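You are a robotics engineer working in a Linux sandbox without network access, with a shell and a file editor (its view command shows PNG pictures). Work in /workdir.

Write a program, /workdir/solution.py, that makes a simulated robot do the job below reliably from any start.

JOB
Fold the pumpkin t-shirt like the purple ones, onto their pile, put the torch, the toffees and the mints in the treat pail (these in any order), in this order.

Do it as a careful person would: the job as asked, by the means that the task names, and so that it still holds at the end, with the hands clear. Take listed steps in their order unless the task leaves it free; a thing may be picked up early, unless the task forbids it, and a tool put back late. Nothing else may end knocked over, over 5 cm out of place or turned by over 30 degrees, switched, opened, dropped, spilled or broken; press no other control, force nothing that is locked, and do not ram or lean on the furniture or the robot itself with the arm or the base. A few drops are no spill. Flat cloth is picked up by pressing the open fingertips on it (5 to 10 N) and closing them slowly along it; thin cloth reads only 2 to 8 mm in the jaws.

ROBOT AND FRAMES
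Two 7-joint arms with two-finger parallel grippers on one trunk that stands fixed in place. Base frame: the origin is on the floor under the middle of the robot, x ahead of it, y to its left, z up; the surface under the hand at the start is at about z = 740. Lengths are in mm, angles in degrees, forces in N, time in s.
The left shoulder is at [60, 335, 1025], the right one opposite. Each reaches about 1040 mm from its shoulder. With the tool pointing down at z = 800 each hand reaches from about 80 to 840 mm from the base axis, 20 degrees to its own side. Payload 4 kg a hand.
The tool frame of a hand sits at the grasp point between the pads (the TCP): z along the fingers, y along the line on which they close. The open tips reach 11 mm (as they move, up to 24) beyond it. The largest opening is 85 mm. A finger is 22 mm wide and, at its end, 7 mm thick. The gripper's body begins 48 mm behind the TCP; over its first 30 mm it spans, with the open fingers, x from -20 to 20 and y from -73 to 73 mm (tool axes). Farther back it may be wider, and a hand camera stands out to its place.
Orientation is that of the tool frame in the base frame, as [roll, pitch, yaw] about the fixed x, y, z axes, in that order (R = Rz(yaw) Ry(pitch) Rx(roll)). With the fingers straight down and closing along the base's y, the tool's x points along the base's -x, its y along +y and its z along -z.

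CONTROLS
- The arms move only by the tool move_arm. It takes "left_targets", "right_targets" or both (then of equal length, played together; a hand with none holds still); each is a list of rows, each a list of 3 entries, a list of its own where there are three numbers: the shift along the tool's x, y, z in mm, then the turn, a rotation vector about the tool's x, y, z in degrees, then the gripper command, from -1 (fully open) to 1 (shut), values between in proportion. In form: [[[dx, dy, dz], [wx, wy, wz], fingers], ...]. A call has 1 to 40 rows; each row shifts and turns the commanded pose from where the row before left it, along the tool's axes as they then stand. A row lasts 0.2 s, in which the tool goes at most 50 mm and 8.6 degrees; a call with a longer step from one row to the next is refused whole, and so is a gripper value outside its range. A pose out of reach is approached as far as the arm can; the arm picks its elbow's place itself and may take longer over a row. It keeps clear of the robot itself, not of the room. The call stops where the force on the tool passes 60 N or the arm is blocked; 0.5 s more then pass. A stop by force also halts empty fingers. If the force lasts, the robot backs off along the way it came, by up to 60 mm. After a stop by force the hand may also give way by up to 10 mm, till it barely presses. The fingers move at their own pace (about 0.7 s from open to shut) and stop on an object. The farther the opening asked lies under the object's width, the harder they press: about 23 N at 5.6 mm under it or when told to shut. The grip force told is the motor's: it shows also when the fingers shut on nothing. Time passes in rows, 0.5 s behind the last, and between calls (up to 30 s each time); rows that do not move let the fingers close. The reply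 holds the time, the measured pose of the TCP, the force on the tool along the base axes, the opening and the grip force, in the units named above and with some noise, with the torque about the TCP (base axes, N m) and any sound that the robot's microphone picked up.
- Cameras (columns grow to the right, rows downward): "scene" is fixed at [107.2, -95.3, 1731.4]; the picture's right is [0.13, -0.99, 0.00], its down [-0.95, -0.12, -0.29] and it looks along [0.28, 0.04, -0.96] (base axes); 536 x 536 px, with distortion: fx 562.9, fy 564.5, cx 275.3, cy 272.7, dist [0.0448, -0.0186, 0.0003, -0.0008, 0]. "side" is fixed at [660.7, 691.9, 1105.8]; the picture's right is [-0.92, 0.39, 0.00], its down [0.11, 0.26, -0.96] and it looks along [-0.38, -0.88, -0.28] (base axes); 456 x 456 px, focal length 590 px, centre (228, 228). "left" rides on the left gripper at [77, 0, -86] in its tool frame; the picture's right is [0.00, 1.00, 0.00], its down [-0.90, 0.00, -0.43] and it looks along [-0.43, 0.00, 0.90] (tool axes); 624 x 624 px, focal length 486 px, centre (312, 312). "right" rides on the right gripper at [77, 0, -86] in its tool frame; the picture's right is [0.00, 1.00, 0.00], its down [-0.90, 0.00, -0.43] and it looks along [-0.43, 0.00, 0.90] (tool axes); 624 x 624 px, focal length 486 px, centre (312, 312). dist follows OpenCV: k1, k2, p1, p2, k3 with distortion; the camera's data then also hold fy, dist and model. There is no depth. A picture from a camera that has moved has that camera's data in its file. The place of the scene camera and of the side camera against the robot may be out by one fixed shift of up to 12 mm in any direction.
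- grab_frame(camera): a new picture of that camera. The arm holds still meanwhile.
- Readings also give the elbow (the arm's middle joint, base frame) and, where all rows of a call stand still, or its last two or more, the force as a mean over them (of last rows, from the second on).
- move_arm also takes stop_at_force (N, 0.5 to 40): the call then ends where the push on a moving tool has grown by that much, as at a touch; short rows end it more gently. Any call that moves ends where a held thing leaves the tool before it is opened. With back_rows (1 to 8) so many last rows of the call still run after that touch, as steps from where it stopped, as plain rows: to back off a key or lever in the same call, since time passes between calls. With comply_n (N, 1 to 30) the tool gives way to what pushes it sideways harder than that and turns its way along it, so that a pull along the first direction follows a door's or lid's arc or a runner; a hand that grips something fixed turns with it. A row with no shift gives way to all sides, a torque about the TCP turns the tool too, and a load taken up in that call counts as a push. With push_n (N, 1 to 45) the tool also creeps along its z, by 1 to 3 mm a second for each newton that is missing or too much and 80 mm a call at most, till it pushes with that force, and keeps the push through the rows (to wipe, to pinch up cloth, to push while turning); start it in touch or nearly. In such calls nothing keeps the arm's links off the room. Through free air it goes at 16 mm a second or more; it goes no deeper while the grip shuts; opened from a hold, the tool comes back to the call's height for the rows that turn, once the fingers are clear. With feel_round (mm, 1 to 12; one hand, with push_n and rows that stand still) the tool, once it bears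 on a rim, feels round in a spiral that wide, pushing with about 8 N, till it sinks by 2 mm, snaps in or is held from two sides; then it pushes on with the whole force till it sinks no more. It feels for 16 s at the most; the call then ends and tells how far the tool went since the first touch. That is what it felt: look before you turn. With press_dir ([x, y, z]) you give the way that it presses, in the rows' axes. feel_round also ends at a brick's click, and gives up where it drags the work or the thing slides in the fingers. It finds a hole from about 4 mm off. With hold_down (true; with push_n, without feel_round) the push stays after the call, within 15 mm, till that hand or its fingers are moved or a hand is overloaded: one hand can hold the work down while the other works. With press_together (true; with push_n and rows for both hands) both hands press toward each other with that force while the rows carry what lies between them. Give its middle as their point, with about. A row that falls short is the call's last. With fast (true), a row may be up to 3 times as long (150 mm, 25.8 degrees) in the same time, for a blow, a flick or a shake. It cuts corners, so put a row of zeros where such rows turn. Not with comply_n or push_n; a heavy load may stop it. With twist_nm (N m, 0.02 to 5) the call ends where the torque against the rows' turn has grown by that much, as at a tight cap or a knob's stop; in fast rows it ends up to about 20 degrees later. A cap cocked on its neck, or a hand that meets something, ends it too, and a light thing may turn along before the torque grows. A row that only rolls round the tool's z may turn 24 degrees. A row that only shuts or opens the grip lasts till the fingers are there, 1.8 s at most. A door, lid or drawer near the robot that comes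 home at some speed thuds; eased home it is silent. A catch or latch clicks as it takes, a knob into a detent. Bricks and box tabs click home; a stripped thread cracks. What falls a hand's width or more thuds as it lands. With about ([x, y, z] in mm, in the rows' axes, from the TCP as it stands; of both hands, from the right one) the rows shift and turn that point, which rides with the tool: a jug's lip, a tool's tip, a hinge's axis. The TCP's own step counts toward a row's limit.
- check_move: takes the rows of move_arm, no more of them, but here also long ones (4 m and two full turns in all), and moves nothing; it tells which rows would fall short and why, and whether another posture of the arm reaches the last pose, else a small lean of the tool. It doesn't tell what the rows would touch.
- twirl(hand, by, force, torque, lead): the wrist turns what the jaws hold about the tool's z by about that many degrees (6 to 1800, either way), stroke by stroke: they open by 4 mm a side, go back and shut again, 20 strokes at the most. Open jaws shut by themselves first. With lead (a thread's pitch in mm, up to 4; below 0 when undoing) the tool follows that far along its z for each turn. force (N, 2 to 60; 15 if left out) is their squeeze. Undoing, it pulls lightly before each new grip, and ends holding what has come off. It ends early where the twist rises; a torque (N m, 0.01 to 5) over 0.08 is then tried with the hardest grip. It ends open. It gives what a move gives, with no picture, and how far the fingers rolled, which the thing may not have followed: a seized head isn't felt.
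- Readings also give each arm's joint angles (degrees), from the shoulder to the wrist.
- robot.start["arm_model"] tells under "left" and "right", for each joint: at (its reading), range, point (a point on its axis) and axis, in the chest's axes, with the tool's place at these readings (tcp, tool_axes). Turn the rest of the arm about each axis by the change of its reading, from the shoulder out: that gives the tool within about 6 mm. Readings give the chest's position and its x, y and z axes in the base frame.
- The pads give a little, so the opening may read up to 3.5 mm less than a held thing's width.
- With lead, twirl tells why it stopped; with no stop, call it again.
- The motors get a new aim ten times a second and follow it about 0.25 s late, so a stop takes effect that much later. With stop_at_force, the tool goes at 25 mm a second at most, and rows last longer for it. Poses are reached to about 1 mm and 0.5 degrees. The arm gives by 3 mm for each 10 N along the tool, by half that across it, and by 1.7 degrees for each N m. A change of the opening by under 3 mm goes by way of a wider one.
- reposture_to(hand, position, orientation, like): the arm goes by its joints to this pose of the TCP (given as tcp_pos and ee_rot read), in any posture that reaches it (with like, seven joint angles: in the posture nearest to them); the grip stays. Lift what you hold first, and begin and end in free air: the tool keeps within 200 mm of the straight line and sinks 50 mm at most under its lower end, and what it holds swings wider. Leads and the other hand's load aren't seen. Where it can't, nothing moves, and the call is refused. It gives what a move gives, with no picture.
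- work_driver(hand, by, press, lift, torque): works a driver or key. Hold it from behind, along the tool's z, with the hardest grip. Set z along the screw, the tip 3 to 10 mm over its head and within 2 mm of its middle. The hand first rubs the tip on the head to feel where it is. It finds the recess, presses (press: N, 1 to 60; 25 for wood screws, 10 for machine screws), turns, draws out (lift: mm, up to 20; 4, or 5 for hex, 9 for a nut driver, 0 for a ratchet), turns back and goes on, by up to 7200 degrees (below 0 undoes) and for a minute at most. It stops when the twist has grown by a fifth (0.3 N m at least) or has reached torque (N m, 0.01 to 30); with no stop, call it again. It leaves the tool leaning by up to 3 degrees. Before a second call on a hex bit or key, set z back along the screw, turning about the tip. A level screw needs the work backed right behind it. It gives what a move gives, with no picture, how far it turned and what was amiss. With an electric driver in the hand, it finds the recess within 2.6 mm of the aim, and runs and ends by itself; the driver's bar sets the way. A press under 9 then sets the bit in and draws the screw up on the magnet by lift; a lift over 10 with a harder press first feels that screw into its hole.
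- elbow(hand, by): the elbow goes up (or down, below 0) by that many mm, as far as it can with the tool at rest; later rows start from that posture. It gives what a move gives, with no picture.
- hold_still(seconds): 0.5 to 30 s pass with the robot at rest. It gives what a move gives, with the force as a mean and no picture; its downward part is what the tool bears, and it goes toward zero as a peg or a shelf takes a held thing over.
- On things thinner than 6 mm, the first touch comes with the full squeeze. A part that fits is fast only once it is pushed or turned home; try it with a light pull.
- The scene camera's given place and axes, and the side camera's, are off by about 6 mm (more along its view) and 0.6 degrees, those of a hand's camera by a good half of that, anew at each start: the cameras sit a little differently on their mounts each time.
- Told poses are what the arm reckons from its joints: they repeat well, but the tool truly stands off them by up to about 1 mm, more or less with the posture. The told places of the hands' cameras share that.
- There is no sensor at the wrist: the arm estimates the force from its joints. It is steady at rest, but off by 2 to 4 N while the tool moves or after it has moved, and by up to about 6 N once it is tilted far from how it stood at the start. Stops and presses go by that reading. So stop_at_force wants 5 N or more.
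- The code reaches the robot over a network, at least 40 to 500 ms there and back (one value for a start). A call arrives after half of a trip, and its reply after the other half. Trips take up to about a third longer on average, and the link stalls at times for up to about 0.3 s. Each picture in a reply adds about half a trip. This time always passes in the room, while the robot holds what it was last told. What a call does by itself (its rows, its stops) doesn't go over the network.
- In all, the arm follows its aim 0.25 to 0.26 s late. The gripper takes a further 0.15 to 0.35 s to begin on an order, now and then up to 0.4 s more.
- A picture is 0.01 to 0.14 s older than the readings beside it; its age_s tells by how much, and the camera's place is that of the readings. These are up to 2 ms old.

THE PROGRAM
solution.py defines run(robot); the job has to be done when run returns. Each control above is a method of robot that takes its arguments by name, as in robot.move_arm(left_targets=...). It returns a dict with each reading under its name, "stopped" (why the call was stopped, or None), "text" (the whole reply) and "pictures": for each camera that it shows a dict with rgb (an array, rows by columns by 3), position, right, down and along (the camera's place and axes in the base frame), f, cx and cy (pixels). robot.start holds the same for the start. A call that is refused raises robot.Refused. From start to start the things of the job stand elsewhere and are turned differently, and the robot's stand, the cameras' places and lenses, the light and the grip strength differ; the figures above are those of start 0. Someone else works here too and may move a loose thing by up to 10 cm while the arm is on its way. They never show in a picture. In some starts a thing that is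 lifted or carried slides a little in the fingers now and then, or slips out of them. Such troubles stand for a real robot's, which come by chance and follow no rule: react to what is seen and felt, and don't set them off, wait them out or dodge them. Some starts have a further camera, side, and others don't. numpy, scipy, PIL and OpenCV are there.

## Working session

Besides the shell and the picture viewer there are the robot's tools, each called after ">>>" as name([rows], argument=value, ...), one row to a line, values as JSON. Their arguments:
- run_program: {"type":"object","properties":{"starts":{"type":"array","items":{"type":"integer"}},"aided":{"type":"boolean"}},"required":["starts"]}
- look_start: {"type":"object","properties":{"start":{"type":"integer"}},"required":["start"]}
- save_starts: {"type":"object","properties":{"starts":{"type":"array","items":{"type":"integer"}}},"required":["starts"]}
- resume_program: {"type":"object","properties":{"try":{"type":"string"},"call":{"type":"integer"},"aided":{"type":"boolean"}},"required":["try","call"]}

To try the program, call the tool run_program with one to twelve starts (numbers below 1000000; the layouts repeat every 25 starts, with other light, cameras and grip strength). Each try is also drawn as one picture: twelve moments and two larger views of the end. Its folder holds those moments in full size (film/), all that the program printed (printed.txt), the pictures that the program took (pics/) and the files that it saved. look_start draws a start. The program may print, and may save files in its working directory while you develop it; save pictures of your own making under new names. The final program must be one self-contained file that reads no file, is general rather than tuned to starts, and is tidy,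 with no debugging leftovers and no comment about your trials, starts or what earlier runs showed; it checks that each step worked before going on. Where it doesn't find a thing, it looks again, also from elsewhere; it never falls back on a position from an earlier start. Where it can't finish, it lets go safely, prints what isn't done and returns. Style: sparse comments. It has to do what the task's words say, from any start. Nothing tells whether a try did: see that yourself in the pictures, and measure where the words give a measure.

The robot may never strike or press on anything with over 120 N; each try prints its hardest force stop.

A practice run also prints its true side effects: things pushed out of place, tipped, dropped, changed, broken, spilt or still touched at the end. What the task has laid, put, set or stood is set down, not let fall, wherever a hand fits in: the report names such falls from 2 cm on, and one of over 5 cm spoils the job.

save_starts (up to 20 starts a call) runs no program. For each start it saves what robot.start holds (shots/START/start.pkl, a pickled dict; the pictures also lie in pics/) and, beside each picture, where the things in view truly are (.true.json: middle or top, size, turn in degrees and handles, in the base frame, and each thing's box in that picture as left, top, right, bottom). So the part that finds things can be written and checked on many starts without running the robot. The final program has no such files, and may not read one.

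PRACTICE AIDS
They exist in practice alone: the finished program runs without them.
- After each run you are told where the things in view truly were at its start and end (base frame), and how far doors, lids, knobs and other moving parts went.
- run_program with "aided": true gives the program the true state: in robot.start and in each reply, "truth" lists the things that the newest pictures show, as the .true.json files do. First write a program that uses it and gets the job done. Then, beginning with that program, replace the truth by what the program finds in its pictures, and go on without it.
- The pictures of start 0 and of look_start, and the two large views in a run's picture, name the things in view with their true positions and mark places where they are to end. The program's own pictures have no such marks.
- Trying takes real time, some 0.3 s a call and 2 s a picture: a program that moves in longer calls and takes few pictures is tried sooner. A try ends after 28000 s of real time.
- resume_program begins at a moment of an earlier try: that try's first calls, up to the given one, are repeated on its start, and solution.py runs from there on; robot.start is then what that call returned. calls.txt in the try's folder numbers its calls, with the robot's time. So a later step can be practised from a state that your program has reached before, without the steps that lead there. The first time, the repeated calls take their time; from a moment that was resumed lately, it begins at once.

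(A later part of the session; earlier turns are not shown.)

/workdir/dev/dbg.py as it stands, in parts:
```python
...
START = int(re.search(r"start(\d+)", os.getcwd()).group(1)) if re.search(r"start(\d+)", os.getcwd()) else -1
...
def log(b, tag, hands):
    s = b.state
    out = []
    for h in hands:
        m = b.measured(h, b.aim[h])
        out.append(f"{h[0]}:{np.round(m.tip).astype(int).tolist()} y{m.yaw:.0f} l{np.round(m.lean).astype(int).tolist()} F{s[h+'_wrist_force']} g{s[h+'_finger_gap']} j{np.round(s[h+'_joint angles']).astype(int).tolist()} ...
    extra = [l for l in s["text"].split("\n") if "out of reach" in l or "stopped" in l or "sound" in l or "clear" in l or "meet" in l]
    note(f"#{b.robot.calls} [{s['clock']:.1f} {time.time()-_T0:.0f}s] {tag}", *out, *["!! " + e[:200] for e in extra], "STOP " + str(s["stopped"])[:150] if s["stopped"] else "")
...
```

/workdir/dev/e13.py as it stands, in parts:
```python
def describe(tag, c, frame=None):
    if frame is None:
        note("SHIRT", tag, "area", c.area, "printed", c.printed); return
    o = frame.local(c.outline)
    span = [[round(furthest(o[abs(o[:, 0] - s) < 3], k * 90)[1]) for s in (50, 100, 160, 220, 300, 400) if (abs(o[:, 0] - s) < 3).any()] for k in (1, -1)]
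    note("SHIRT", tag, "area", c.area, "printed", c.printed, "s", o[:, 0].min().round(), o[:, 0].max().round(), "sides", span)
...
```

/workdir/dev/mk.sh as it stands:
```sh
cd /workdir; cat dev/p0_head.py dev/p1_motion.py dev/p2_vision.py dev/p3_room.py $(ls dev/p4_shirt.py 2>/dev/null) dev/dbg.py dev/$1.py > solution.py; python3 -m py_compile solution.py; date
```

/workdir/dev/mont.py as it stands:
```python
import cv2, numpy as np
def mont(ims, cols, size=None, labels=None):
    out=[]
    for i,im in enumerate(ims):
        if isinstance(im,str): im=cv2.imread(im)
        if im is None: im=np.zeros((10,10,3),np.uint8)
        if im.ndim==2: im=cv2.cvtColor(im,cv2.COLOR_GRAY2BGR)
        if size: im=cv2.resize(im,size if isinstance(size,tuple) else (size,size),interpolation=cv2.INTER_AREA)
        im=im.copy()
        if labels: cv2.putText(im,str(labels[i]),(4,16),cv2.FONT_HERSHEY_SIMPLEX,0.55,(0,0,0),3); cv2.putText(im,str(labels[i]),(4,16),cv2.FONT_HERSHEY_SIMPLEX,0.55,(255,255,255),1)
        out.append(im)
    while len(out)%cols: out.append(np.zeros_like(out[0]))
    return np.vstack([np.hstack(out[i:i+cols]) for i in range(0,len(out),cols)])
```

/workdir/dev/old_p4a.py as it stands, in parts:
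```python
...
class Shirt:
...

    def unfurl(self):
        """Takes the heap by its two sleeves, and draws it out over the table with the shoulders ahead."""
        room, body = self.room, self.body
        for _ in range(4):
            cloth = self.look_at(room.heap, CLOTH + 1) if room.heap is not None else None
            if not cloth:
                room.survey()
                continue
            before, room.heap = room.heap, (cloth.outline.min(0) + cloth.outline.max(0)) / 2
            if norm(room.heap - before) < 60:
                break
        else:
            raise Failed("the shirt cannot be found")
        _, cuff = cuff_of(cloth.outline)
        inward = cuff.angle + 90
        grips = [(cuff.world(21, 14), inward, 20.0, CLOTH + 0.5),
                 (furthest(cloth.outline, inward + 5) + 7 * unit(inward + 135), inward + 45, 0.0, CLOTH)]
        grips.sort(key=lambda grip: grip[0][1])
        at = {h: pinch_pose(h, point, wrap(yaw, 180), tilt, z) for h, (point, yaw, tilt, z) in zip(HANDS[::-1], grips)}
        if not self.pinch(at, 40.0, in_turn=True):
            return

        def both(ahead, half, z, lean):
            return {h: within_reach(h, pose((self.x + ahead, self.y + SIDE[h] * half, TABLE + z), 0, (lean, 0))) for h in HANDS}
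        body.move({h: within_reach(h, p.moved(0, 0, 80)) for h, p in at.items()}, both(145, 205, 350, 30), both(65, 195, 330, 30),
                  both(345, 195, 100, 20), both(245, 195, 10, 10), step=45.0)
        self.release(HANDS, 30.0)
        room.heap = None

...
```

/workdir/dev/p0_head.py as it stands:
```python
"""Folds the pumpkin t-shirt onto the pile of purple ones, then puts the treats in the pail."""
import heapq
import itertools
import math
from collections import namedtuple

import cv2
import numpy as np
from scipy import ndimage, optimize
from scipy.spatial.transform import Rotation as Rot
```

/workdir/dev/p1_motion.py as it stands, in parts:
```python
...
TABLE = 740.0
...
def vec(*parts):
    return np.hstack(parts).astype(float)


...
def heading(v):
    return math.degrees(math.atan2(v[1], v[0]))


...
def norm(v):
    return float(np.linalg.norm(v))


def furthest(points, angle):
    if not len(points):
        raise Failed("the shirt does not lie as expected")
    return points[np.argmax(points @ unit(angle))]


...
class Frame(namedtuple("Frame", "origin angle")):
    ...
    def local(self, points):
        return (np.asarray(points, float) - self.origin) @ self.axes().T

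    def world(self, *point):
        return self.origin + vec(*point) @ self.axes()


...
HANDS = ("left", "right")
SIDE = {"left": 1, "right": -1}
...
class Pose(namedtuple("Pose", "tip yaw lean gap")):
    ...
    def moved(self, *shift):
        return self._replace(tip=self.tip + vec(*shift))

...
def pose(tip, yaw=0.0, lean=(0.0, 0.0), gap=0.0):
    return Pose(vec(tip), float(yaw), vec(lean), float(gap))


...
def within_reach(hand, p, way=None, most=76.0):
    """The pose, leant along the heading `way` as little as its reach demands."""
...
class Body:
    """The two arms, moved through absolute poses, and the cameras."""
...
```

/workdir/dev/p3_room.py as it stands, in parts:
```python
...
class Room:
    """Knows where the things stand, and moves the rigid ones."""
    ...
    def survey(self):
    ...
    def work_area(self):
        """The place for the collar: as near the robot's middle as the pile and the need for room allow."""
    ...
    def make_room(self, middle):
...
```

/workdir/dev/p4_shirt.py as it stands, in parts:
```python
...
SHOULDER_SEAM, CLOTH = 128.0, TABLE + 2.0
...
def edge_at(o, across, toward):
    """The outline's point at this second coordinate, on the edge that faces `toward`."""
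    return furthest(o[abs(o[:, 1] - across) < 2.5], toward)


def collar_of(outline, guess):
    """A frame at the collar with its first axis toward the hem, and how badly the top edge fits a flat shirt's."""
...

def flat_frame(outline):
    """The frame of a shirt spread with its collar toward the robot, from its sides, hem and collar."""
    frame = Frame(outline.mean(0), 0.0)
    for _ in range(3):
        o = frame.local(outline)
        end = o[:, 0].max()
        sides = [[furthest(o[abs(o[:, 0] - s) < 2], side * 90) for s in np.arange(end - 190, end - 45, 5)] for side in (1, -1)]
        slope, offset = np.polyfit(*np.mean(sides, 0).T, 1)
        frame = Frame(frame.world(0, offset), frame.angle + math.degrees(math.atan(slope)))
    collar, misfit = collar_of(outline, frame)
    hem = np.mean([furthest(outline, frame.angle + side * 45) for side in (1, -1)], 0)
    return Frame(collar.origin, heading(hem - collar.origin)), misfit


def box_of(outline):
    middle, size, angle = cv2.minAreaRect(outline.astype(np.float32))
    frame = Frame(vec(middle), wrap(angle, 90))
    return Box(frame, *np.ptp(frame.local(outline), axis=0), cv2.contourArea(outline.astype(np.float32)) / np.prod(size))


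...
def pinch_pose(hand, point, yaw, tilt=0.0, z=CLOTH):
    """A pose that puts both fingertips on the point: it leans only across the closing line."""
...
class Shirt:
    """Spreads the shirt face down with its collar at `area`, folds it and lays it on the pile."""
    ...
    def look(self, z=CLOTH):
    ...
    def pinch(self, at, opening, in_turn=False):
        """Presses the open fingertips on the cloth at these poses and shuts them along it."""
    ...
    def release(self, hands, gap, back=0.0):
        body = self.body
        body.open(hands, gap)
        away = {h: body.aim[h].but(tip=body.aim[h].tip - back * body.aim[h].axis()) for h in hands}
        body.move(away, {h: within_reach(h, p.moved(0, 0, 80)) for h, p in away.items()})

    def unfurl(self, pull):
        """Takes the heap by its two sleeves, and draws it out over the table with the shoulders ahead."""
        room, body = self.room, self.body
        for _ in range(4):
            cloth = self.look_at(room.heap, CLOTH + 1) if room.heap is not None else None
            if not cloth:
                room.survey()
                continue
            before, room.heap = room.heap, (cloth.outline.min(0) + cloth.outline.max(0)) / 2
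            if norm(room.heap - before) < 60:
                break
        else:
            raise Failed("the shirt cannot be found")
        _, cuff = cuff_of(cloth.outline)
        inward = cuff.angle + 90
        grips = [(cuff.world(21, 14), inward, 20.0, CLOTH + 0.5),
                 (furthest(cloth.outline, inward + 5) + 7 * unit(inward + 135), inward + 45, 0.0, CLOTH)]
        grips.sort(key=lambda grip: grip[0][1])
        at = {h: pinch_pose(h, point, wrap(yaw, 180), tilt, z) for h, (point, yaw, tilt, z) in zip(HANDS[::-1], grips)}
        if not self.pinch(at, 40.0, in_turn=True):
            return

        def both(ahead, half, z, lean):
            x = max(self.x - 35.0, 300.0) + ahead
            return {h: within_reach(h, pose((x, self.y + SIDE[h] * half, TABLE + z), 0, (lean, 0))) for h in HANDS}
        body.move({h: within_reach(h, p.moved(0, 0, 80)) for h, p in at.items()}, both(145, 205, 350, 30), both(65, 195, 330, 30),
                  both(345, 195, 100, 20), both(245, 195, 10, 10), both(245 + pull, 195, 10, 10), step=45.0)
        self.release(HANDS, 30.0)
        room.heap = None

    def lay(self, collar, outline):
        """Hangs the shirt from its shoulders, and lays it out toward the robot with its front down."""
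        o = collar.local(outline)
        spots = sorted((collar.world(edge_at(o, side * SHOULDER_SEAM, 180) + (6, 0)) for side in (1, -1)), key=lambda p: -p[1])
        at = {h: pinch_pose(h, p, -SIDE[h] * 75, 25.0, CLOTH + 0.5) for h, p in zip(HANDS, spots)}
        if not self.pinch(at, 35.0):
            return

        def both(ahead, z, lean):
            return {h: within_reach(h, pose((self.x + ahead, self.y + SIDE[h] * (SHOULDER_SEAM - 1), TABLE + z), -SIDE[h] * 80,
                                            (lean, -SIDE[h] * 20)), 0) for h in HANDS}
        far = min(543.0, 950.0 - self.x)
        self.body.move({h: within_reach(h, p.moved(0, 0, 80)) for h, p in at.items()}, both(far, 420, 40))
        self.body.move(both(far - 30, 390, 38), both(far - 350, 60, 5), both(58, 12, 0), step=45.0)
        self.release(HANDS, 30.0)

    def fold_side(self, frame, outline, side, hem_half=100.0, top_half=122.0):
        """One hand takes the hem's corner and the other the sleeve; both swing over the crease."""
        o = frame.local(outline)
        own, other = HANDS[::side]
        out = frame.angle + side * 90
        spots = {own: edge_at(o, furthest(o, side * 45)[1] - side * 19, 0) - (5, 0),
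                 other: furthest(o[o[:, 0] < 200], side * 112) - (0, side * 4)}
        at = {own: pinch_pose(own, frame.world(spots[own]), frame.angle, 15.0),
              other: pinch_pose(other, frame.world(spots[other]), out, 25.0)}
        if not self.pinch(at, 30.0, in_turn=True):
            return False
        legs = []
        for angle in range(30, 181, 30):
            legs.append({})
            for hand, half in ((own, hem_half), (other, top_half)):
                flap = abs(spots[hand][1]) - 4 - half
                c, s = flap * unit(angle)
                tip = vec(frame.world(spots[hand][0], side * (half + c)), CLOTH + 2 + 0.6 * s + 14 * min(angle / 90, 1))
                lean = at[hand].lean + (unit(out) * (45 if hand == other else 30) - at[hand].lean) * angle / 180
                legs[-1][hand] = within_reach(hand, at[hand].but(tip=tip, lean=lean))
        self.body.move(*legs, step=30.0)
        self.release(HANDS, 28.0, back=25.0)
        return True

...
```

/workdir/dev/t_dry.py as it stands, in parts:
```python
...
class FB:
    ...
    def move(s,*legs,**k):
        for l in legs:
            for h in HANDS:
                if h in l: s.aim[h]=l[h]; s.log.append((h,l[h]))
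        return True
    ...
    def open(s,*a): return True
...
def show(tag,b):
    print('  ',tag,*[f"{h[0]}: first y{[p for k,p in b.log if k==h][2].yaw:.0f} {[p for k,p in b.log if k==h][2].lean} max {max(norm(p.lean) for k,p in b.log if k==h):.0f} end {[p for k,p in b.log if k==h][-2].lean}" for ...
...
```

View /workdir/viz/m.png

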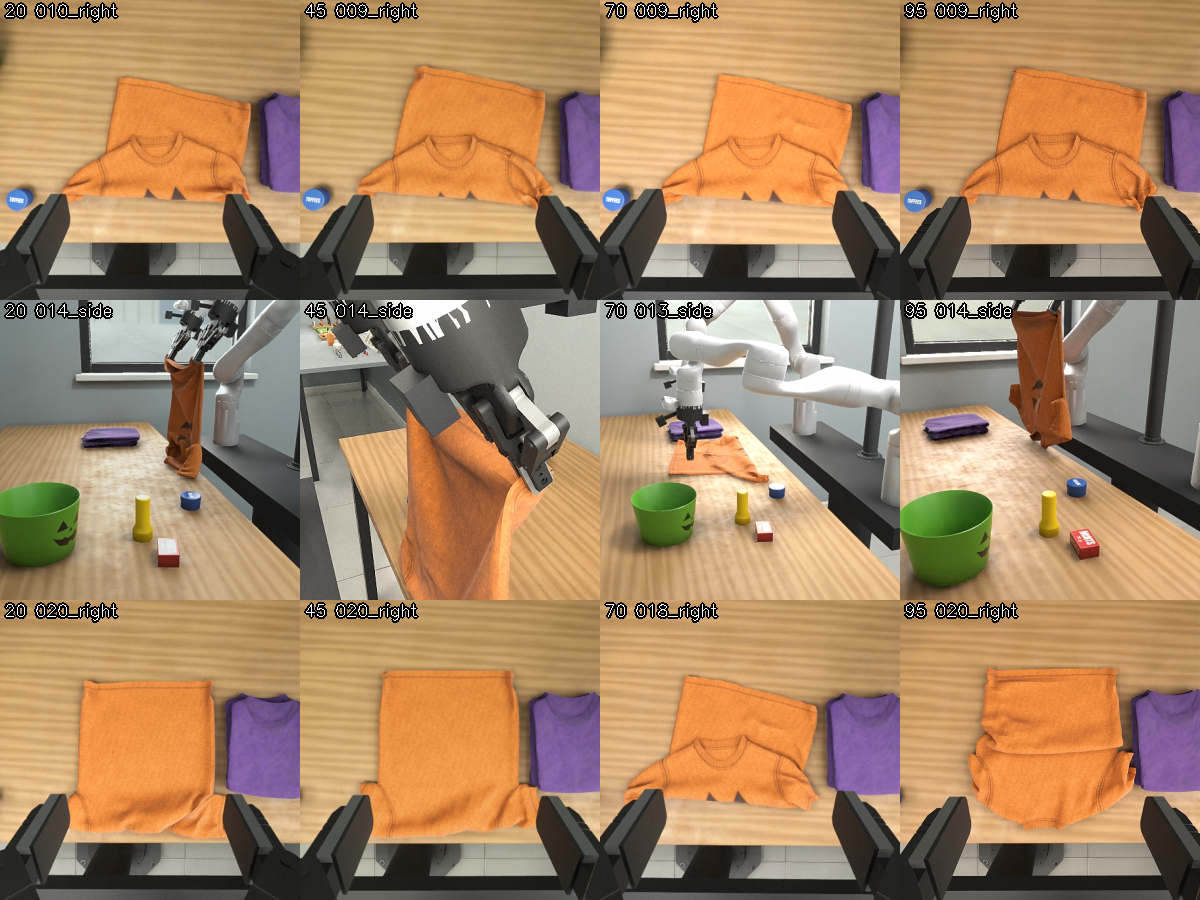

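```bash
cd /workdir/dev; python3 - <<'E'
s=open('p4_shirt.py').read()
s=s.replace("def unfurl(self, pull):","def unfurl(self):").replace(", both(245 + pull, 195, 10, 10), step",", step")
s=s.replace("x = max(self.x - 35.0, 300.0) + ahead","x = max(self.x - 20.0, 325.0) + ahead")
a=s.index("def flat_frame"); b=s.index("def box_of")
s=s[:a]+'''def flat_frame(outline, angle=0.0):
    """The frame of a spread shirt whose hem lies toward `angle`, from its sides and hem, and the misfit of its top."""
    frame = Frame(outline.mean(0), angle)
    for _ in range(3):
        o = frame.local(outline)
        end = o[:, 0].max()
        sides = [[furthest(o[abs(o[:, 0] - s) < 2], side * 90) for s in np.arange(end - 150, end - 45, 5)] for side in (1, -1)]
        slope, offset = np.polyfit(*np.mean(sides, 0).T, 1)
        frame = Frame(frame.world(0, offset), frame.angle + math.degrees(math.atan(slope)))
    collar, misfit = collar_of(outline, frame)
    hem = np.mean([furthest(outline, frame.angle + side * 45) for side in (1, -1)], 0)
    top = collar.origin if misfit < 5.0 else frame.world(frame.local(outline)[:, 0].min(), 0)
    return Frame(top, heading(hem - top)), misfit


'''+s[b:]
s=s.replace("def lay(self, collar, outline):","def lay(self, collar, outline, yaw=80, half=127):")
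s=s.replace("SIDE[h] * (SHOULDER_SEAM - 1), TABLE + z), -SIDE[h] * 80,","SIDE[h] * half, TABLE + z), -SIDE[h] * (yaw if z > 100 else 90),")
s=s.replace("    def fold_side(",'''    def lay_by_hem(self, frame, outline, slide):
        o = frame.local(outline)
        spots = [frame.world(edge_at(o, furthest(o, side * 45)[1] - side * 16, 0) - (6, 0)) for side in (1, -1)]
        spots.sort(key=lambda p: -p[1])
        at = {h: pinch_pose(h, p, -SIDE[h] * 85, 25.0, CLOTH + 0.5) for h, p in zip(HANDS, spots)}
        if not self.pinch(at, 35.0):
            return
        half = norm(spots[0] - spots[1]) / 2

        def both(ahead, z, lean):
            return {h: within_reach(h, pose((self.x + ahead, self.y + SIDE[h] * half, TABLE + z), -SIDE[h] * 85,
                                            (lean, -SIDE[h] * 20)), 0) for h in HANDS}
        self.body.move({h: within_reach(h, p.moved(0, 0, 80)) for h, p in at.items()}, both(100, 465, 20), both(-slide, 465, 20))
        self.body.move(both(5 - slide, 430, 20), both(365 - slide, 65, 5), both(436, 12, 0), step=45.0)
        self.release(HANDS, 30.0)

    def fold_side(''')
open('p4_shirt.py','w').write(s)
E
head -5 e13.py > e16.py; sed -n 6p e13.py >> e16.py; cat >> e16.py <<'E'
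def run(robot):
    V = (START // 25) % 6
    body = Body(robot)
    room = Room(body)
    room.survey()
    area = room.work_area()
    room.make_room(area[1])
    sh = Shirt(room, area)
    sh.unfurl()
    c = sh.look(); describe("unfurled", c)
    f, misfit = collar_of(c.outline, Frame(vec(c.outline[:, 0].max(), sh.y), 180.0))
    for k in range(3):
        if V < 4: sh.lay(f, c.outline, *[(105, 127), (125, 127), (105, 119), (125, 119)][V])
        else: sh.lay_by_hem(f, c.outline, [30, 80][V - 4])
        c = sh.look(); f, misfit = flat_frame(c.outline); describe(f"laid V{V} {f} {misfit:.1f}", c, f)
E
head -8 e16.py | cut -c1-80; python3 - <<'E'
src=open('/workdir/dev/t_dry.py').read().split("for (x,y),pile")[0]
exec(src)
for x,y in ((325,0),(327,150),(427,-205),(427,0)):
    b=FB(); r=Room(b); sh=Shirt(r,(x,y)); print(x,y)
    f=Frame(vec(x,y),0); W=lambda o,f=f:np.array([f.world(p) for p in o]); g=Frame(vec(x+440,y),180)
    for tag,fn in (('lay',lambda:sh.lay(g,W(flat,g),125,119)),('hem',lambda:sh.lay_by_hem(g,W(flat,g),80)),('hem2',lambda:sh.lay_by_hem(f,W(flat),80))):
        try: fn(); show(tag,b)
        except Failed as e: print('  ',tag,e); b.log.clear()
E
```

```text
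def describe(tag, c, frame=None):
    if frame is None:
        note("SHIRT", tag, "area", c.area, "printed", c.printed); return
    o = frame.local(c.outline)
    span = [[round(furthest(o[abs(o[:, 0] - s) < 3], k * 90)[1]) for s in (50, 1
    note("SHIRT", tag, "area", c.area, "printed", c.printed, "s", o[:, 0].min().
def run(robot):
    V = (START // 25) % 6
325 0
   lay l: first y-75 [  6. -24.] max 47 end [  0. -20.] r: first y75 [ 6. 24.] max 47 end [ 0. 20.]
   hem l: first y-85 [  2. -22.] max 28 end [  0. -20.] r: first y85 [ 2. 20.] max 28 end [ 0. 20.]
   hem2 l: first y-85 [  2. -25.] max 28 end [  0. -20.] r: first y85 [ 2. 25.] max 28 end [ 0. 20.]
327 150
   lay l: first y-75 [  6. -24.] max 45 end [  0. -20.] r: first y75 [ 6. 24.] max 54 end [ 0. 20.]
   hem l: first y-85 [  2. -25.] max 28 end [  0. -20.] r: first y85 [ 2. 25.] max 28 end [ 5. 20.]
   hem2 l: first y-85 [  2. -25.] max 28 end [  0. -20.] r: first y85 [ 3. 30.] max 33 end [ 5. 20.]
427 -205
   lay l: first y-63 [ 17. -33.] max 73 end [  0. -20.] r: first y63 [11. 22.] max 59 end [ 0. 20.]
   hem l: first y-85 [  2. -25.] max 36 end [ 28. -20.] r: first y85 [ 2. 25.] max 28 end [20. 20.]
   hem2 l: first y-61 [ 23. -42.] max 50 end [ 28. -20.] r: first y49 [20. 23.] max 33 end [20. 20.]
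427 0
   lay l: first y-75 [ 10. -36.] max 59 end [  0. -20.] r: first y75 [10. 36.] max 59 end [ 0. 20.]
   hem l: first y-85 [  2. -25.] max 29 end [ 18. -20.] r: first y85 [ 2. 25.] max 29 end [18. 20.]
   hem2 l: first y-61 [ 17. -31.] max 39 end [ 18. -20.] r: first y61 [17. 31.] max 39 end [18. 20.]
```

```bash
cd /workdir/dev; sh mk.sh e16
```

```text
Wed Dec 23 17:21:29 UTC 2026
```

>>> run_program(starts=[1056,1070,1081,1095,1106,1120,1131,1145,1156,1170,1181,1195], aided=true)

```text
start 1056: the program ran to its end; ended at 148 s after 66 calls; force stops 0; side effects: none; picture: runs/022_start1056/film.png
truly, at the start (base frame, mm): pumpkin t-shirt middle [561.0, 68.0, 775.0], its own corners (two of the hem, then the upper outer ends) [[521.0, 46.0, 743.0], [561.0, 54.0, 741.0], [630.0, 17.0, 741.0], [505.0, 155.0, 741.0]], the middle of its top edge [605.0, 101.0, 747.0], 21% lying open; torch middle [564.0, 580.0, 782.0], turned 26.0 degrees; treat pail top [722.0, 448.0, 744.0], turned -107.0 degrees; toffees middle [520.0, 297.0, 755.0], turned -96.0 degrees; mints middle [474.0, 512.0, 752.0], turned -8.0 degrees; treat pail middle [722.0, 448.0, 790.0], turned -107.0 degrees
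truly, at the end (base frame, mm): pumpkin t-shirt middle [518.0, 49.0, 748.0], its own corners (two of the hem, then the upper outer ends) [[683.0, 251.0, 752.0], [755.0, -53.0, 742.0], [480.0, -117.0, 741.0], [377.0, 215.0, 750.0]], the middle of its top edge [461.0, 6.0, 760.0], 75% lying open; torch middle [564.0, 580.0, 782.0], turned 26.0 degrees; treat pail top [722.0, 448.0, 744.0], turned -107.0 degrees; toffees middle [538.0, 378.0, 755.0], turned -101.0 degrees; mints middle [474.0, 512.0, 752.0], turned -8.0 degrees; folded t-shirt middle [555.0, -335.0, 771.0], turned -89.0 degrees; folded t-shirt middle [565.0, -331.0, 750.0], turned -91.0 degrees; treat pail middle [722.0, 448.0, 790.0], turned -107.0 degrees

start 1070: the program ran to its end; ended at 161 s after 79 calls; force stops 0; side effects: none; picture: runs/022_start1070/film.png
truly, at the start (base frame, mm): pumpkin t-shirt middle [486.0, -110.0, 775.0], its own corners (two of the hem, then the upper outer ends) [[442.0, -121.0, 743.0], [483.0, -123.0, 741.0], [541.0, -176.0, 741.0], [454.0, -11.0, 741.0]], the middle of its top edge [537.0, -89.0, 746.0], 20% lying open; torch middle [511.0, 321.0, 782.0], turned 6.0 degrees; treat pail top [701.0, 324.0, 744.0], turned -126.0 degrees; toffees middle [376.0, 207.0, 755.0], turned -98.0 degrees; mints middle [481.0, 400.0, 752.0], turned 78.0 degrees; treat pail middle [701.0, 324.0, 790.0], turned -126.0 degrees
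truly, at the end (base frame, mm): pumpkin t-shirt middle [541.0, -55.0, 745.0], its own corners (two of the hem, then the upper outer ends) [[758.0, 95.0, 756.0], [762.0, -208.0, 750.0], [466.0, -223.0, 741.0], [475.0, 134.0, 741.0]], the middle of its top edge [344.0, -52.0, 742.0], 92% lying open; torch middle [511.0, 321.0, 782.0], turned 6.0 degrees; treat pail top [701.0, 324.0, 744.0], turned -126.0 degrees; toffees middle [403.0, 478.0, 763.0], turned -84.0 degrees; mints middle [481.0, 400.0, 752.0], turned 78.0 degrees; folded t-shirt middle [505.0, -435.0, 771.0], turned -89.0 degrees; folded t-shirt middle [515.0, -431.0, 750.0], turned -91.0 degrees; treat pail middle [701.0, 324.0, 790.0], turned -126.0 degrees

start 1081: the program ran to its end; ended at 173 s after 69 calls; force stops 0; side effects: none; picture: runs/022_start1081/film.png
truly, at the start (base frame, mm): pumpkin t-shirt middle [561.0, 68.0, 775.0], its own corners (two of the hem, then the upper outer ends) [[521.0, 46.0, 743.0], [561.0, 54.0, 741.0], [630.0, 17.0, 741.0], [505.0, 155.0, 741.0]], the middle of its top edge [605.0, 101.0, 747.0], 21% lying open; torch middle [564.0, 580.0, 782.0], turned 26.0 degrees; treat pail top [722.0, 448.0, 744.0], turned -107.0 degrees; toffees middle [520.0, 297.0, 755.0], turned -96.0 degrees; mints middle [474.0, 512.0, 752.0], turned -8.0 degrees
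truly, at the end (base frame, mm): pumpkin t-shirt middle [532.0, 83.0, 745.0], its own corners (two of the hem, then the upper outer ends) [[741.0, 259.0, 747.0], [766.0, -60.0, 748.0], [476.0, -62.0, 760.0], [402.0, 292.0, 751.0]], the middle of its top edge [382.0, 65.0, 762.0], 86% lying open; torch middle [564.0, 580.0, 782.0], turned 26.0 degrees; treat pail top [722.0, 448.0, 744.0], turned -107.0 degrees; toffees middle [538.0, 382.0, 755.0], turned -101.0 degrees; mints middle [474.0, 512.0, 752.0], turned -8.0 degrees; folded t-shirt middle [555.0, -335.0, 771.0], turned -89.0 degrees; folded t-shirt middle [565.0, -331.0, 750.0], turned -91.0 degrees; treat pail middle [722.0, 448.0, 790.0], turned -107.0 degrees

start 1095: the program ran to its end; ended at 148 s after 68 calls; force stops 0; side effects: none; picture: runs/022_start1095/film.png
truly, at the start (base frame, mm): pumpkin t-shirt middle [486.0, -110.0, 775.0], its own corners (two of the hem, then the upper outer ends) [[442.0, -121.0, 743.0], [483.0, -122.0, 741.0], [541.0, -176.0, 741.0], [454.0, -11.0, 741.0]], the middle of its top edge [538.0, -89.0, 746.0], 20% lying open; torch middle [511.0, 321.0, 782.0], turned 6.0 degrees; treat pail top [700.0, 324.0, 744.0], turned -126.0 degrees; toffees middle [376.0, 207.0, 755.0], turned -98.0 degrees; mints middle [481.0, 400.0, 752.0], turned 78.0 degrees; treat pail middle [700.0, 324.0, 790.0], turned -126.0 degrees
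truly, at the end (base frame, mm): pumpkin t-shirt middle [542.0, -51.0, 744.0], its own corners (two of the hem, then the upper outer ends) [[759.0, 104.0, 752.0], [764.0, -199.0, 742.0], [465.0, -239.0, 741.0], [454.0, 162.0, 759.0]], the middle of its top edge [348.0, -51.0, 742.0], 95% lying open; torch middle [511.0, 321.0, 782.0], turned 6.0 degrees; treat pail top [700.0, 324.0, 744.0], turned -126.0 degrees; toffees middle [435.0, 282.0, 755.0], turned -99.0 degrees; mints middle [481.0, 400.0, 752.0], turned 78.0 degrees; folded t-shirt middle [505.0, -434.0, 771.0], turned -89.0 degrees; folded t-shirt middle [515.0, -430.0, 750.0], turned -91.0 degrees; treat pail middle [700.0, 324.0, 790.0], turned -126.0 degrees

start 1106: the program ran to its end; ended at 152 s after 68 calls; force stops 0; side effects: none; picture: runs/022_start1106/film.png
truly, at the start (base frame, mm): pumpkin t-shirt middle [561.0, 68.0, 775.0], its own corners (two of the hem, then the upper outer ends) [[521.0, 46.0, 743.0], [561.0, 55.0, 741.0], [630.0, 18.0, 741.0], [505.0, 156.0, 741.0]], the middle of its top edge [605.0, 101.0, 747.0], 21% lying open; torch middle [564.0, 581.0, 782.0], turned 26.0 degrees; treat pail top [722.0, 448.0, 744.0], turned -107.0 degrees; toffees middle [520.0, 297.0, 755.0], turned -96.0 degrees; mints middle [473.0, 512.0, 752.0], turned -8.0 degrees; treat pail middle [722.0, 448.0, 790.0], turned -107.0 degrees
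truly, at the end (base frame, mm): pumpkin t-shirt middle [530.0, 63.0, 747.0], its own corners (two of the hem, then the upper outer ends) [[734.0, 158.0, 750.0], [764.0, -49.0, 748.0], [463.0, -107.0, 743.0], [471.0, 125.0, 757.0]], the middle of its top edge [448.0, 50.0, 747.0], 69% lying open; torch middle [564.0, 581.0, 782.0], turned 26.0 degrees; treat pail top [722.0, 448.0, 744.0], turned -107.0 degrees; toffees middle [479.0, 372.0, 755.0], turned -101.0 degrees; mints middle [473.0, 512.0, 752.0], turned -8.0 degrees; folded t-shirt middle [555.0, -334.0, 771.0], turned -89.0 degrees; folded t-shirt middle [565.0, -330.0, 750.0], turned -91.0 degrees; treat pail middle [722.0, 448.0, 790.0], turned -107.0 degrees

start 1120: the program ran to its end; ended at 165 s after 73 calls; force stops 0; side effects: none; picture: runs/022_start1120/film.png
truly, at the start (base frame, mm): pumpkin t-shirt middle [486.0, -110.0, 775.0], its own corners (two of the hem, then the upper outer ends) [[442.0, -121.0, 743.0], [483.0, -123.0, 741.0], [541.0, -176.0, 741.0], [454.0, -11.0, 741.0]], the middle of its top edge [537.0, -89.0, 746.0], 20% lying open; torch middle [511.0, 321.0, 782.0], turned 6.0 degrees; treat pail top [701.0, 324.0, 744.0], turned -126.0 degrees; toffees middle [376.0, 207.0, 755.0], turned -98.0 degrees; mints middle [481.0, 400.0, 752.0], turned 78.0 degrees; treat pail middle [701.0, 324.0, 790.0], turned -126.0 degrees
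truly, at the end (base frame, mm): pumpkin t-shirt middle [543.0, -45.0, 747.0], its own corners (two of the hem, then the upper outer ends) [[753.0, 128.0, 747.0], [771.0, -191.0, 742.0], [456.0, -197.0, 741.0], [450.0, 141.0, 747.0]], the middle of its top edge [394.0, -24.0, 749.0], 86% lying open; torch middle [511.0, 321.0, 782.0], turned 6.0 degrees; treat pail top [701.0, 324.0, 744.0], turned -126.0 degrees; toffees middle [439.0, 269.0, 755.0], turned -101.0 degrees; mints middle [481.0, 400.0, 752.0], turned 78.0 degrees; folded t-shirt middle [505.0, -435.0, 771.0], turned -89.0 degrees; folded t-shirt middle [515.0, -431.0, 750.0], turned -91.0 degrees; treat pail middle [701.0, 324.0, 790.0], turned -126.0 degrees

start 1131: the program ran to its end; ended at 154 s after 68 calls; force stops 0; side effects: none; picture: runs/022_start1131/film.png
truly, at the start (base frame, mm): pumpkin t-shirt middle [561.0, 68.0, 775.0], its own corners (two of the hem, then the upper outer ends) [[521.0, 46.0, 743.0], [561.0, 54.0, 741.0], [630.0, 17.0, 741.0], [505.0, 155.0, 741.0]], the middle of its top edge [605.0, 101.0, 747.0], 21% lying open; torch middle [564.0, 580.0, 782.0], turned 26.0 degrees; treat pail top [722.0, 448.0, 744.0], turned -107.0 degrees; toffees middle [520.0, 297.0, 755.0], turned -96.0 degrees; mints middle [474.0, 512.0, 752.0], turned -8.0 degrees; treat pail middle [722.0, 448.0, 790.0], turned -107.0 degrees
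truly, at the end (base frame, mm): pumpkin t-shirt middle [546.0, 65.0, 745.0], its own corners (two of the hem, then the upper outer ends) [[744.0, 236.0, 744.0], [776.0, -82.0, 747.0], [463.0, -86.0, 741.0], [419.0, 269.0, 755.0]], the middle of its top edge [378.0, 36.0, 742.0], 89% lying open; torch middle [564.0, 580.0, 782.0], turned 26.0 degrees; treat pail top [722.0, 448.0, 744.0], turned -107.0 degrees; toffees middle [493.0, 382.0, 755.0], turned -101.0 degrees; mints middle [474.0, 512.0, 752.0], turned -8.0 degrees; folded t-shirt middle [555.0, -335.0, 771.0], turned -89.0 degrees; folded t-shirt middle [565.0, -331.0, 750.0], turned -91.0 degrees; treat pail middle [722.0, 448.0, 790.0], turned -107.0 degrees

start 1145: the program ran to its end; ended at 152 s after 68 calls; force stops 0; side effects: none; picture: runs/022_start1145/film.png
truly, at the start (base frame, mm): pumpkin t-shirt middle [486.0, -110.0, 775.0], its own corners (two of the hem, then the upper outer ends) [[442.0, -121.0, 743.0], [483.0, -122.0, 741.0], [541.0, -176.0, 741.0], [454.0, -11.0, 741.0]], the middle of its top edge [538.0, -89.0, 746.0], 20% lying open; torch middle [511.0, 321.0, 782.0], turned 6.0 degrees; treat pail top [700.0, 324.0, 744.0], turned -126.0 degrees; toffees middle [376.0, 207.0, 755.0], turned -98.0 degrees; mints middle [481.0, 400.0, 752.0], turned 78.0 degrees; treat pail middle [700.0, 324.0, 790.0], turned -126.0 degrees
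truly, at the end (base frame, mm): pumpkin t-shirt middle [535.0, -45.0, 746.0], its own corners (two of the hem, then the upper outer ends) [[737.0, 145.0, 742.0], [766.0, -178.0, 750.0], [448.0, -203.0, 741.0], [434.0, 93.0, 741.0]], the middle of its top edge [441.0, -69.0, 764.0], 82% lying open; torch middle [511.0, 321.0, 782.0], turned 6.0 degrees; treat pail top [700.0, 324.0, 744.0], turned -126.0 degrees; toffees middle [435.0, 273.0, 755.0], turned -102.0 degrees; mints middle [481.0, 400.0, 752.0], turned 78.0 degrees; folded t-shirt middle [505.0, -434.0, 771.0], turned -89.0 degrees; treat pail middle [700.0, 324.0, 790.0], turned -126.0 degrees; folded t-shirt middle [515.0, -430.0, 750.0], turned -91.0 degrees

start 1156: the program ran to its end; ended at 177 s after 69 calls; force stops 0; side effects: none; picture: runs/022_start1156/film.png
truly, at the start (base frame, mm): pumpkin t-shirt middle [561.0, 68.0, 775.0], its own corners (two of the hem, then the upper outer ends) [[521.0, 46.0, 743.0], [561.0, 54.0, 741.0], [630.0, 17.0, 741.0], [505.0, 155.0, 741.0]], the middle of its top edge [605.0, 101.0, 747.0], 21% lying open; torch middle [564.0, 580.0, 782.0], turned 26.0 degrees; treat pail top [722.0, 448.0, 744.0], turned -107.0 degrees; toffees middle [520.0, 297.0, 755.0], turned -96.0 degrees; mints middle [474.0, 512.0, 752.0], turned -8.0 degrees; treat pail middle [722.0, 448.0, 790.0], turned -107.0 degrees
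truly, at the end (base frame, mm): pumpkin t-shirt middle [545.0, 53.0, 747.0], its own corners (two of the hem, then the upper outer ends) [[738.0, 175.0, 743.0], [773.0, -60.0, 750.0], [479.0, -111.0, 748.0], [444.0, 198.0, 741.0]], the middle of its top edge [341.0, 26.0, 748.0], 85% lying open; torch middle [564.0, 580.0, 782.0], turned 26.0 degrees; treat pail top [722.0, 448.0, 744.0], turned -107.0 degrees; toffees middle [525.0, 383.0, 755.0], turned -100.0 degrees; mints middle [474.0, 512.0, 752.0], turned -8.0 degrees; folded t-shirt middle [555.0, -335.0, 771.0], turned -89.0 degrees; folded t-shirt middle [565.0, -331.0, 750.0], turned -91.0 degrees; treat pail middle [722.0, 448.0, 790.0], turned -107.0 degrees

start 1170: the program ran to its end; ended at 151 s after 68 calls; force stops 0; side effects: none; picture: runs/022_start1170/film.png
truly, at the start (base frame, mm): pumpkin t-shirt middle [486.0, -110.0, 775.0], its own corners (two of the hem, then the upper outer ends) [[442.0, -121.0, 743.0], [483.0, -123.0, 741.0], [541.0, -176.0, 741.0], [454.0, -11.0, 741.0]], the middle of its top edge [537.0, -89.0, 746.0], 20% lying open; torch middle [511.0, 321.0, 782.0], turned 6.0 degrees; treat pail top [701.0, 324.0, 744.0], turned -126.0 degrees; toffees middle [376.0, 207.0, 755.0], turned -98.0 degrees; mints middle [481.0, 400.0, 752.0], turned 78.0 degrees; treat pail middle [701.0, 324.0, 790.0], turned -126.0 degrees
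truly, at the end (base frame, mm): pumpkin t-shirt middle [538.0, -58.0, 747.0], its own corners (two of the hem, then the upper outer ends) [[730.0, 61.0, 756.0], [766.0, -169.0, 757.0], [468.0, -205.0, 741.0], [390.0, 92.0, 751.0]], the middle of its top edge [337.0, -69.0, 742.0], 87% lying open; torch middle [511.0, 321.0, 782.0], turned 6.0 degrees; treat pail top [701.0, 324.0, 744.0], turned -126.0 degrees; toffees middle [436.0, 269.0, 755.0], turned -102.0 degrees; mints middle [481.0, 400.0, 752.0], turned 78.0 degrees; folded t-shirt middle [505.0, -435.0, 771.0], turned -89.0 degrees; folded t-shirt middle [515.0, -431.0, 750.0], turned -91.0 degrees; treat pail middle [701.0, 324.0, 790.0], turned -126.0 degrees

start 1181: the program ran to its end; ended at 156 s after 68 calls; force stops 0; side effects: none; picture: runs/022_start1181/film.png
truly, at the start (base frame, mm): pumpkin t-shirt middle [561.0, 68.0, 775.0], its own corners (two of the hem, then the upper outer ends) [[521.0, 46.0, 743.0], [561.0, 54.0, 741.0], [630.0, 17.0, 741.0], [505.0, 155.0, 741.0]], the middle of its top edge [605.0, 101.0, 747.0], 21% lying open; torch middle [564.0, 580.0, 782.0], turned 26.0 degrees; treat pail top [722.0, 448.0, 744.0], turned -107.0 degrees; toffees middle [520.0, 297.0, 755.0], turned -96.0 degrees; mints middle [474.0, 512.0, 752.0], turned -8.0 degrees
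truly, at the end (base frame, mm): pumpkin t-shirt middle [571.0, 49.0, 745.0], its own corners (two of the hem, then the upper outer ends) [[757.0, 215.0, 750.0], [764.0, -90.0, 757.0], [501.0, -133.0, 741.0], [472.0, 269.0, 752.0]], the middle of its top edge [369.0, 35.0, 742.0], 91% lying open; torch middle [564.0, 580.0, 782.0], turned 26.0 degrees; treat pail top [722.0, 448.0, 744.0], turned -107.0 degrees; toffees middle [554.0, 382.0, 755.0], turned -101.0 degrees; mints middle [474.0, 512.0, 752.0], turned -8.0 degrees; folded t-shirt middle [555.0, -335.0, 771.0], turned -89.0 degrees; folded t-shirt middle [565.0, -331.0, 750.0], turned -91.0 degrees; treat pail middle [722.0, 448.0, 790.0], turned -107.0 degrees

start 1195: the program ran to its end; ended at 157 s after 69 calls; force stops 0; side effects: none; picture: runs/022_start1195/film.png
truly, at the start (base frame, mm): pumpkin t-shirt middle [486.0, -110.0, 775.0], its own corners (two of the hem, then the upper outer ends) [[442.0, -121.0, 743.0], [483.0, -123.0, 741.0], [541.0, -176.0, 741.0], [454.0, -11.0, 741.0]], the middle of its top edge [537.0, -89.0, 746.0], 20% lying open; torch middle [511.0, 321.0, 782.0], turned 6.0 degrees; treat pail top [701.0, 324.0, 744.0], turned -126.0 degrees; toffees middle [376.0, 207.0, 755.0], turned -98.0 degrees; mints middle [481.0, 400.0, 752.0], turned 78.0 degrees; treat pail middle [701.0, 324.0, 790.0], turned -126.0 degrees
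truly, at the end (base frame, mm): pumpkin t-shirt middle [570.0, -54.0, 745.0], its own corners (two of the hem, then the upper outer ends) [[732.0, 104.0, 768.0], [752.0, -201.0, 750.0], [491.0, -220.0, 748.0], [497.0, 119.0, 741.0]], the middle of its top edge [368.0, -59.0, 742.0], 88% lying open; torch middle [511.0, 321.0, 782.0], turned 6.0 degrees; treat pail top [701.0, 324.0, 744.0], turned -126.0 degrees; toffees middle [406.0, 483.0, 755.0], turned -99.0 degrees; mints middle [481.0, 400.0, 752.0], turned 78.0 degrees; folded t-shirt middle [505.0, -435.0, 771.0], turned -89.0 degrees; treat pail middle [701.0, 324.0, 790.0], turned -126.0 degrees; folded t-shirt middle [515.0, -431.0, 750.0], turned -91.0 degrees
```

```bash
cd /workdir; python3 dev/cl.py 022 210 all "(0,1,2,3)" 2; cat > dev/sl.sh <<'E'
for d in /workdir/runs/$1*; do echo ${d##*/}; grep SHIRT $d/log.txt | grep -v -e goal -e unfurled | sed 's/np.float64//g; s/Frame(origin=array//; s/SHIRT //; s/, /,/g' | sed -E 's/([0-9]\.[0-9])[0-9]+/\1/g' | cut -c1-200; done
E
```

```text
(no output)
```

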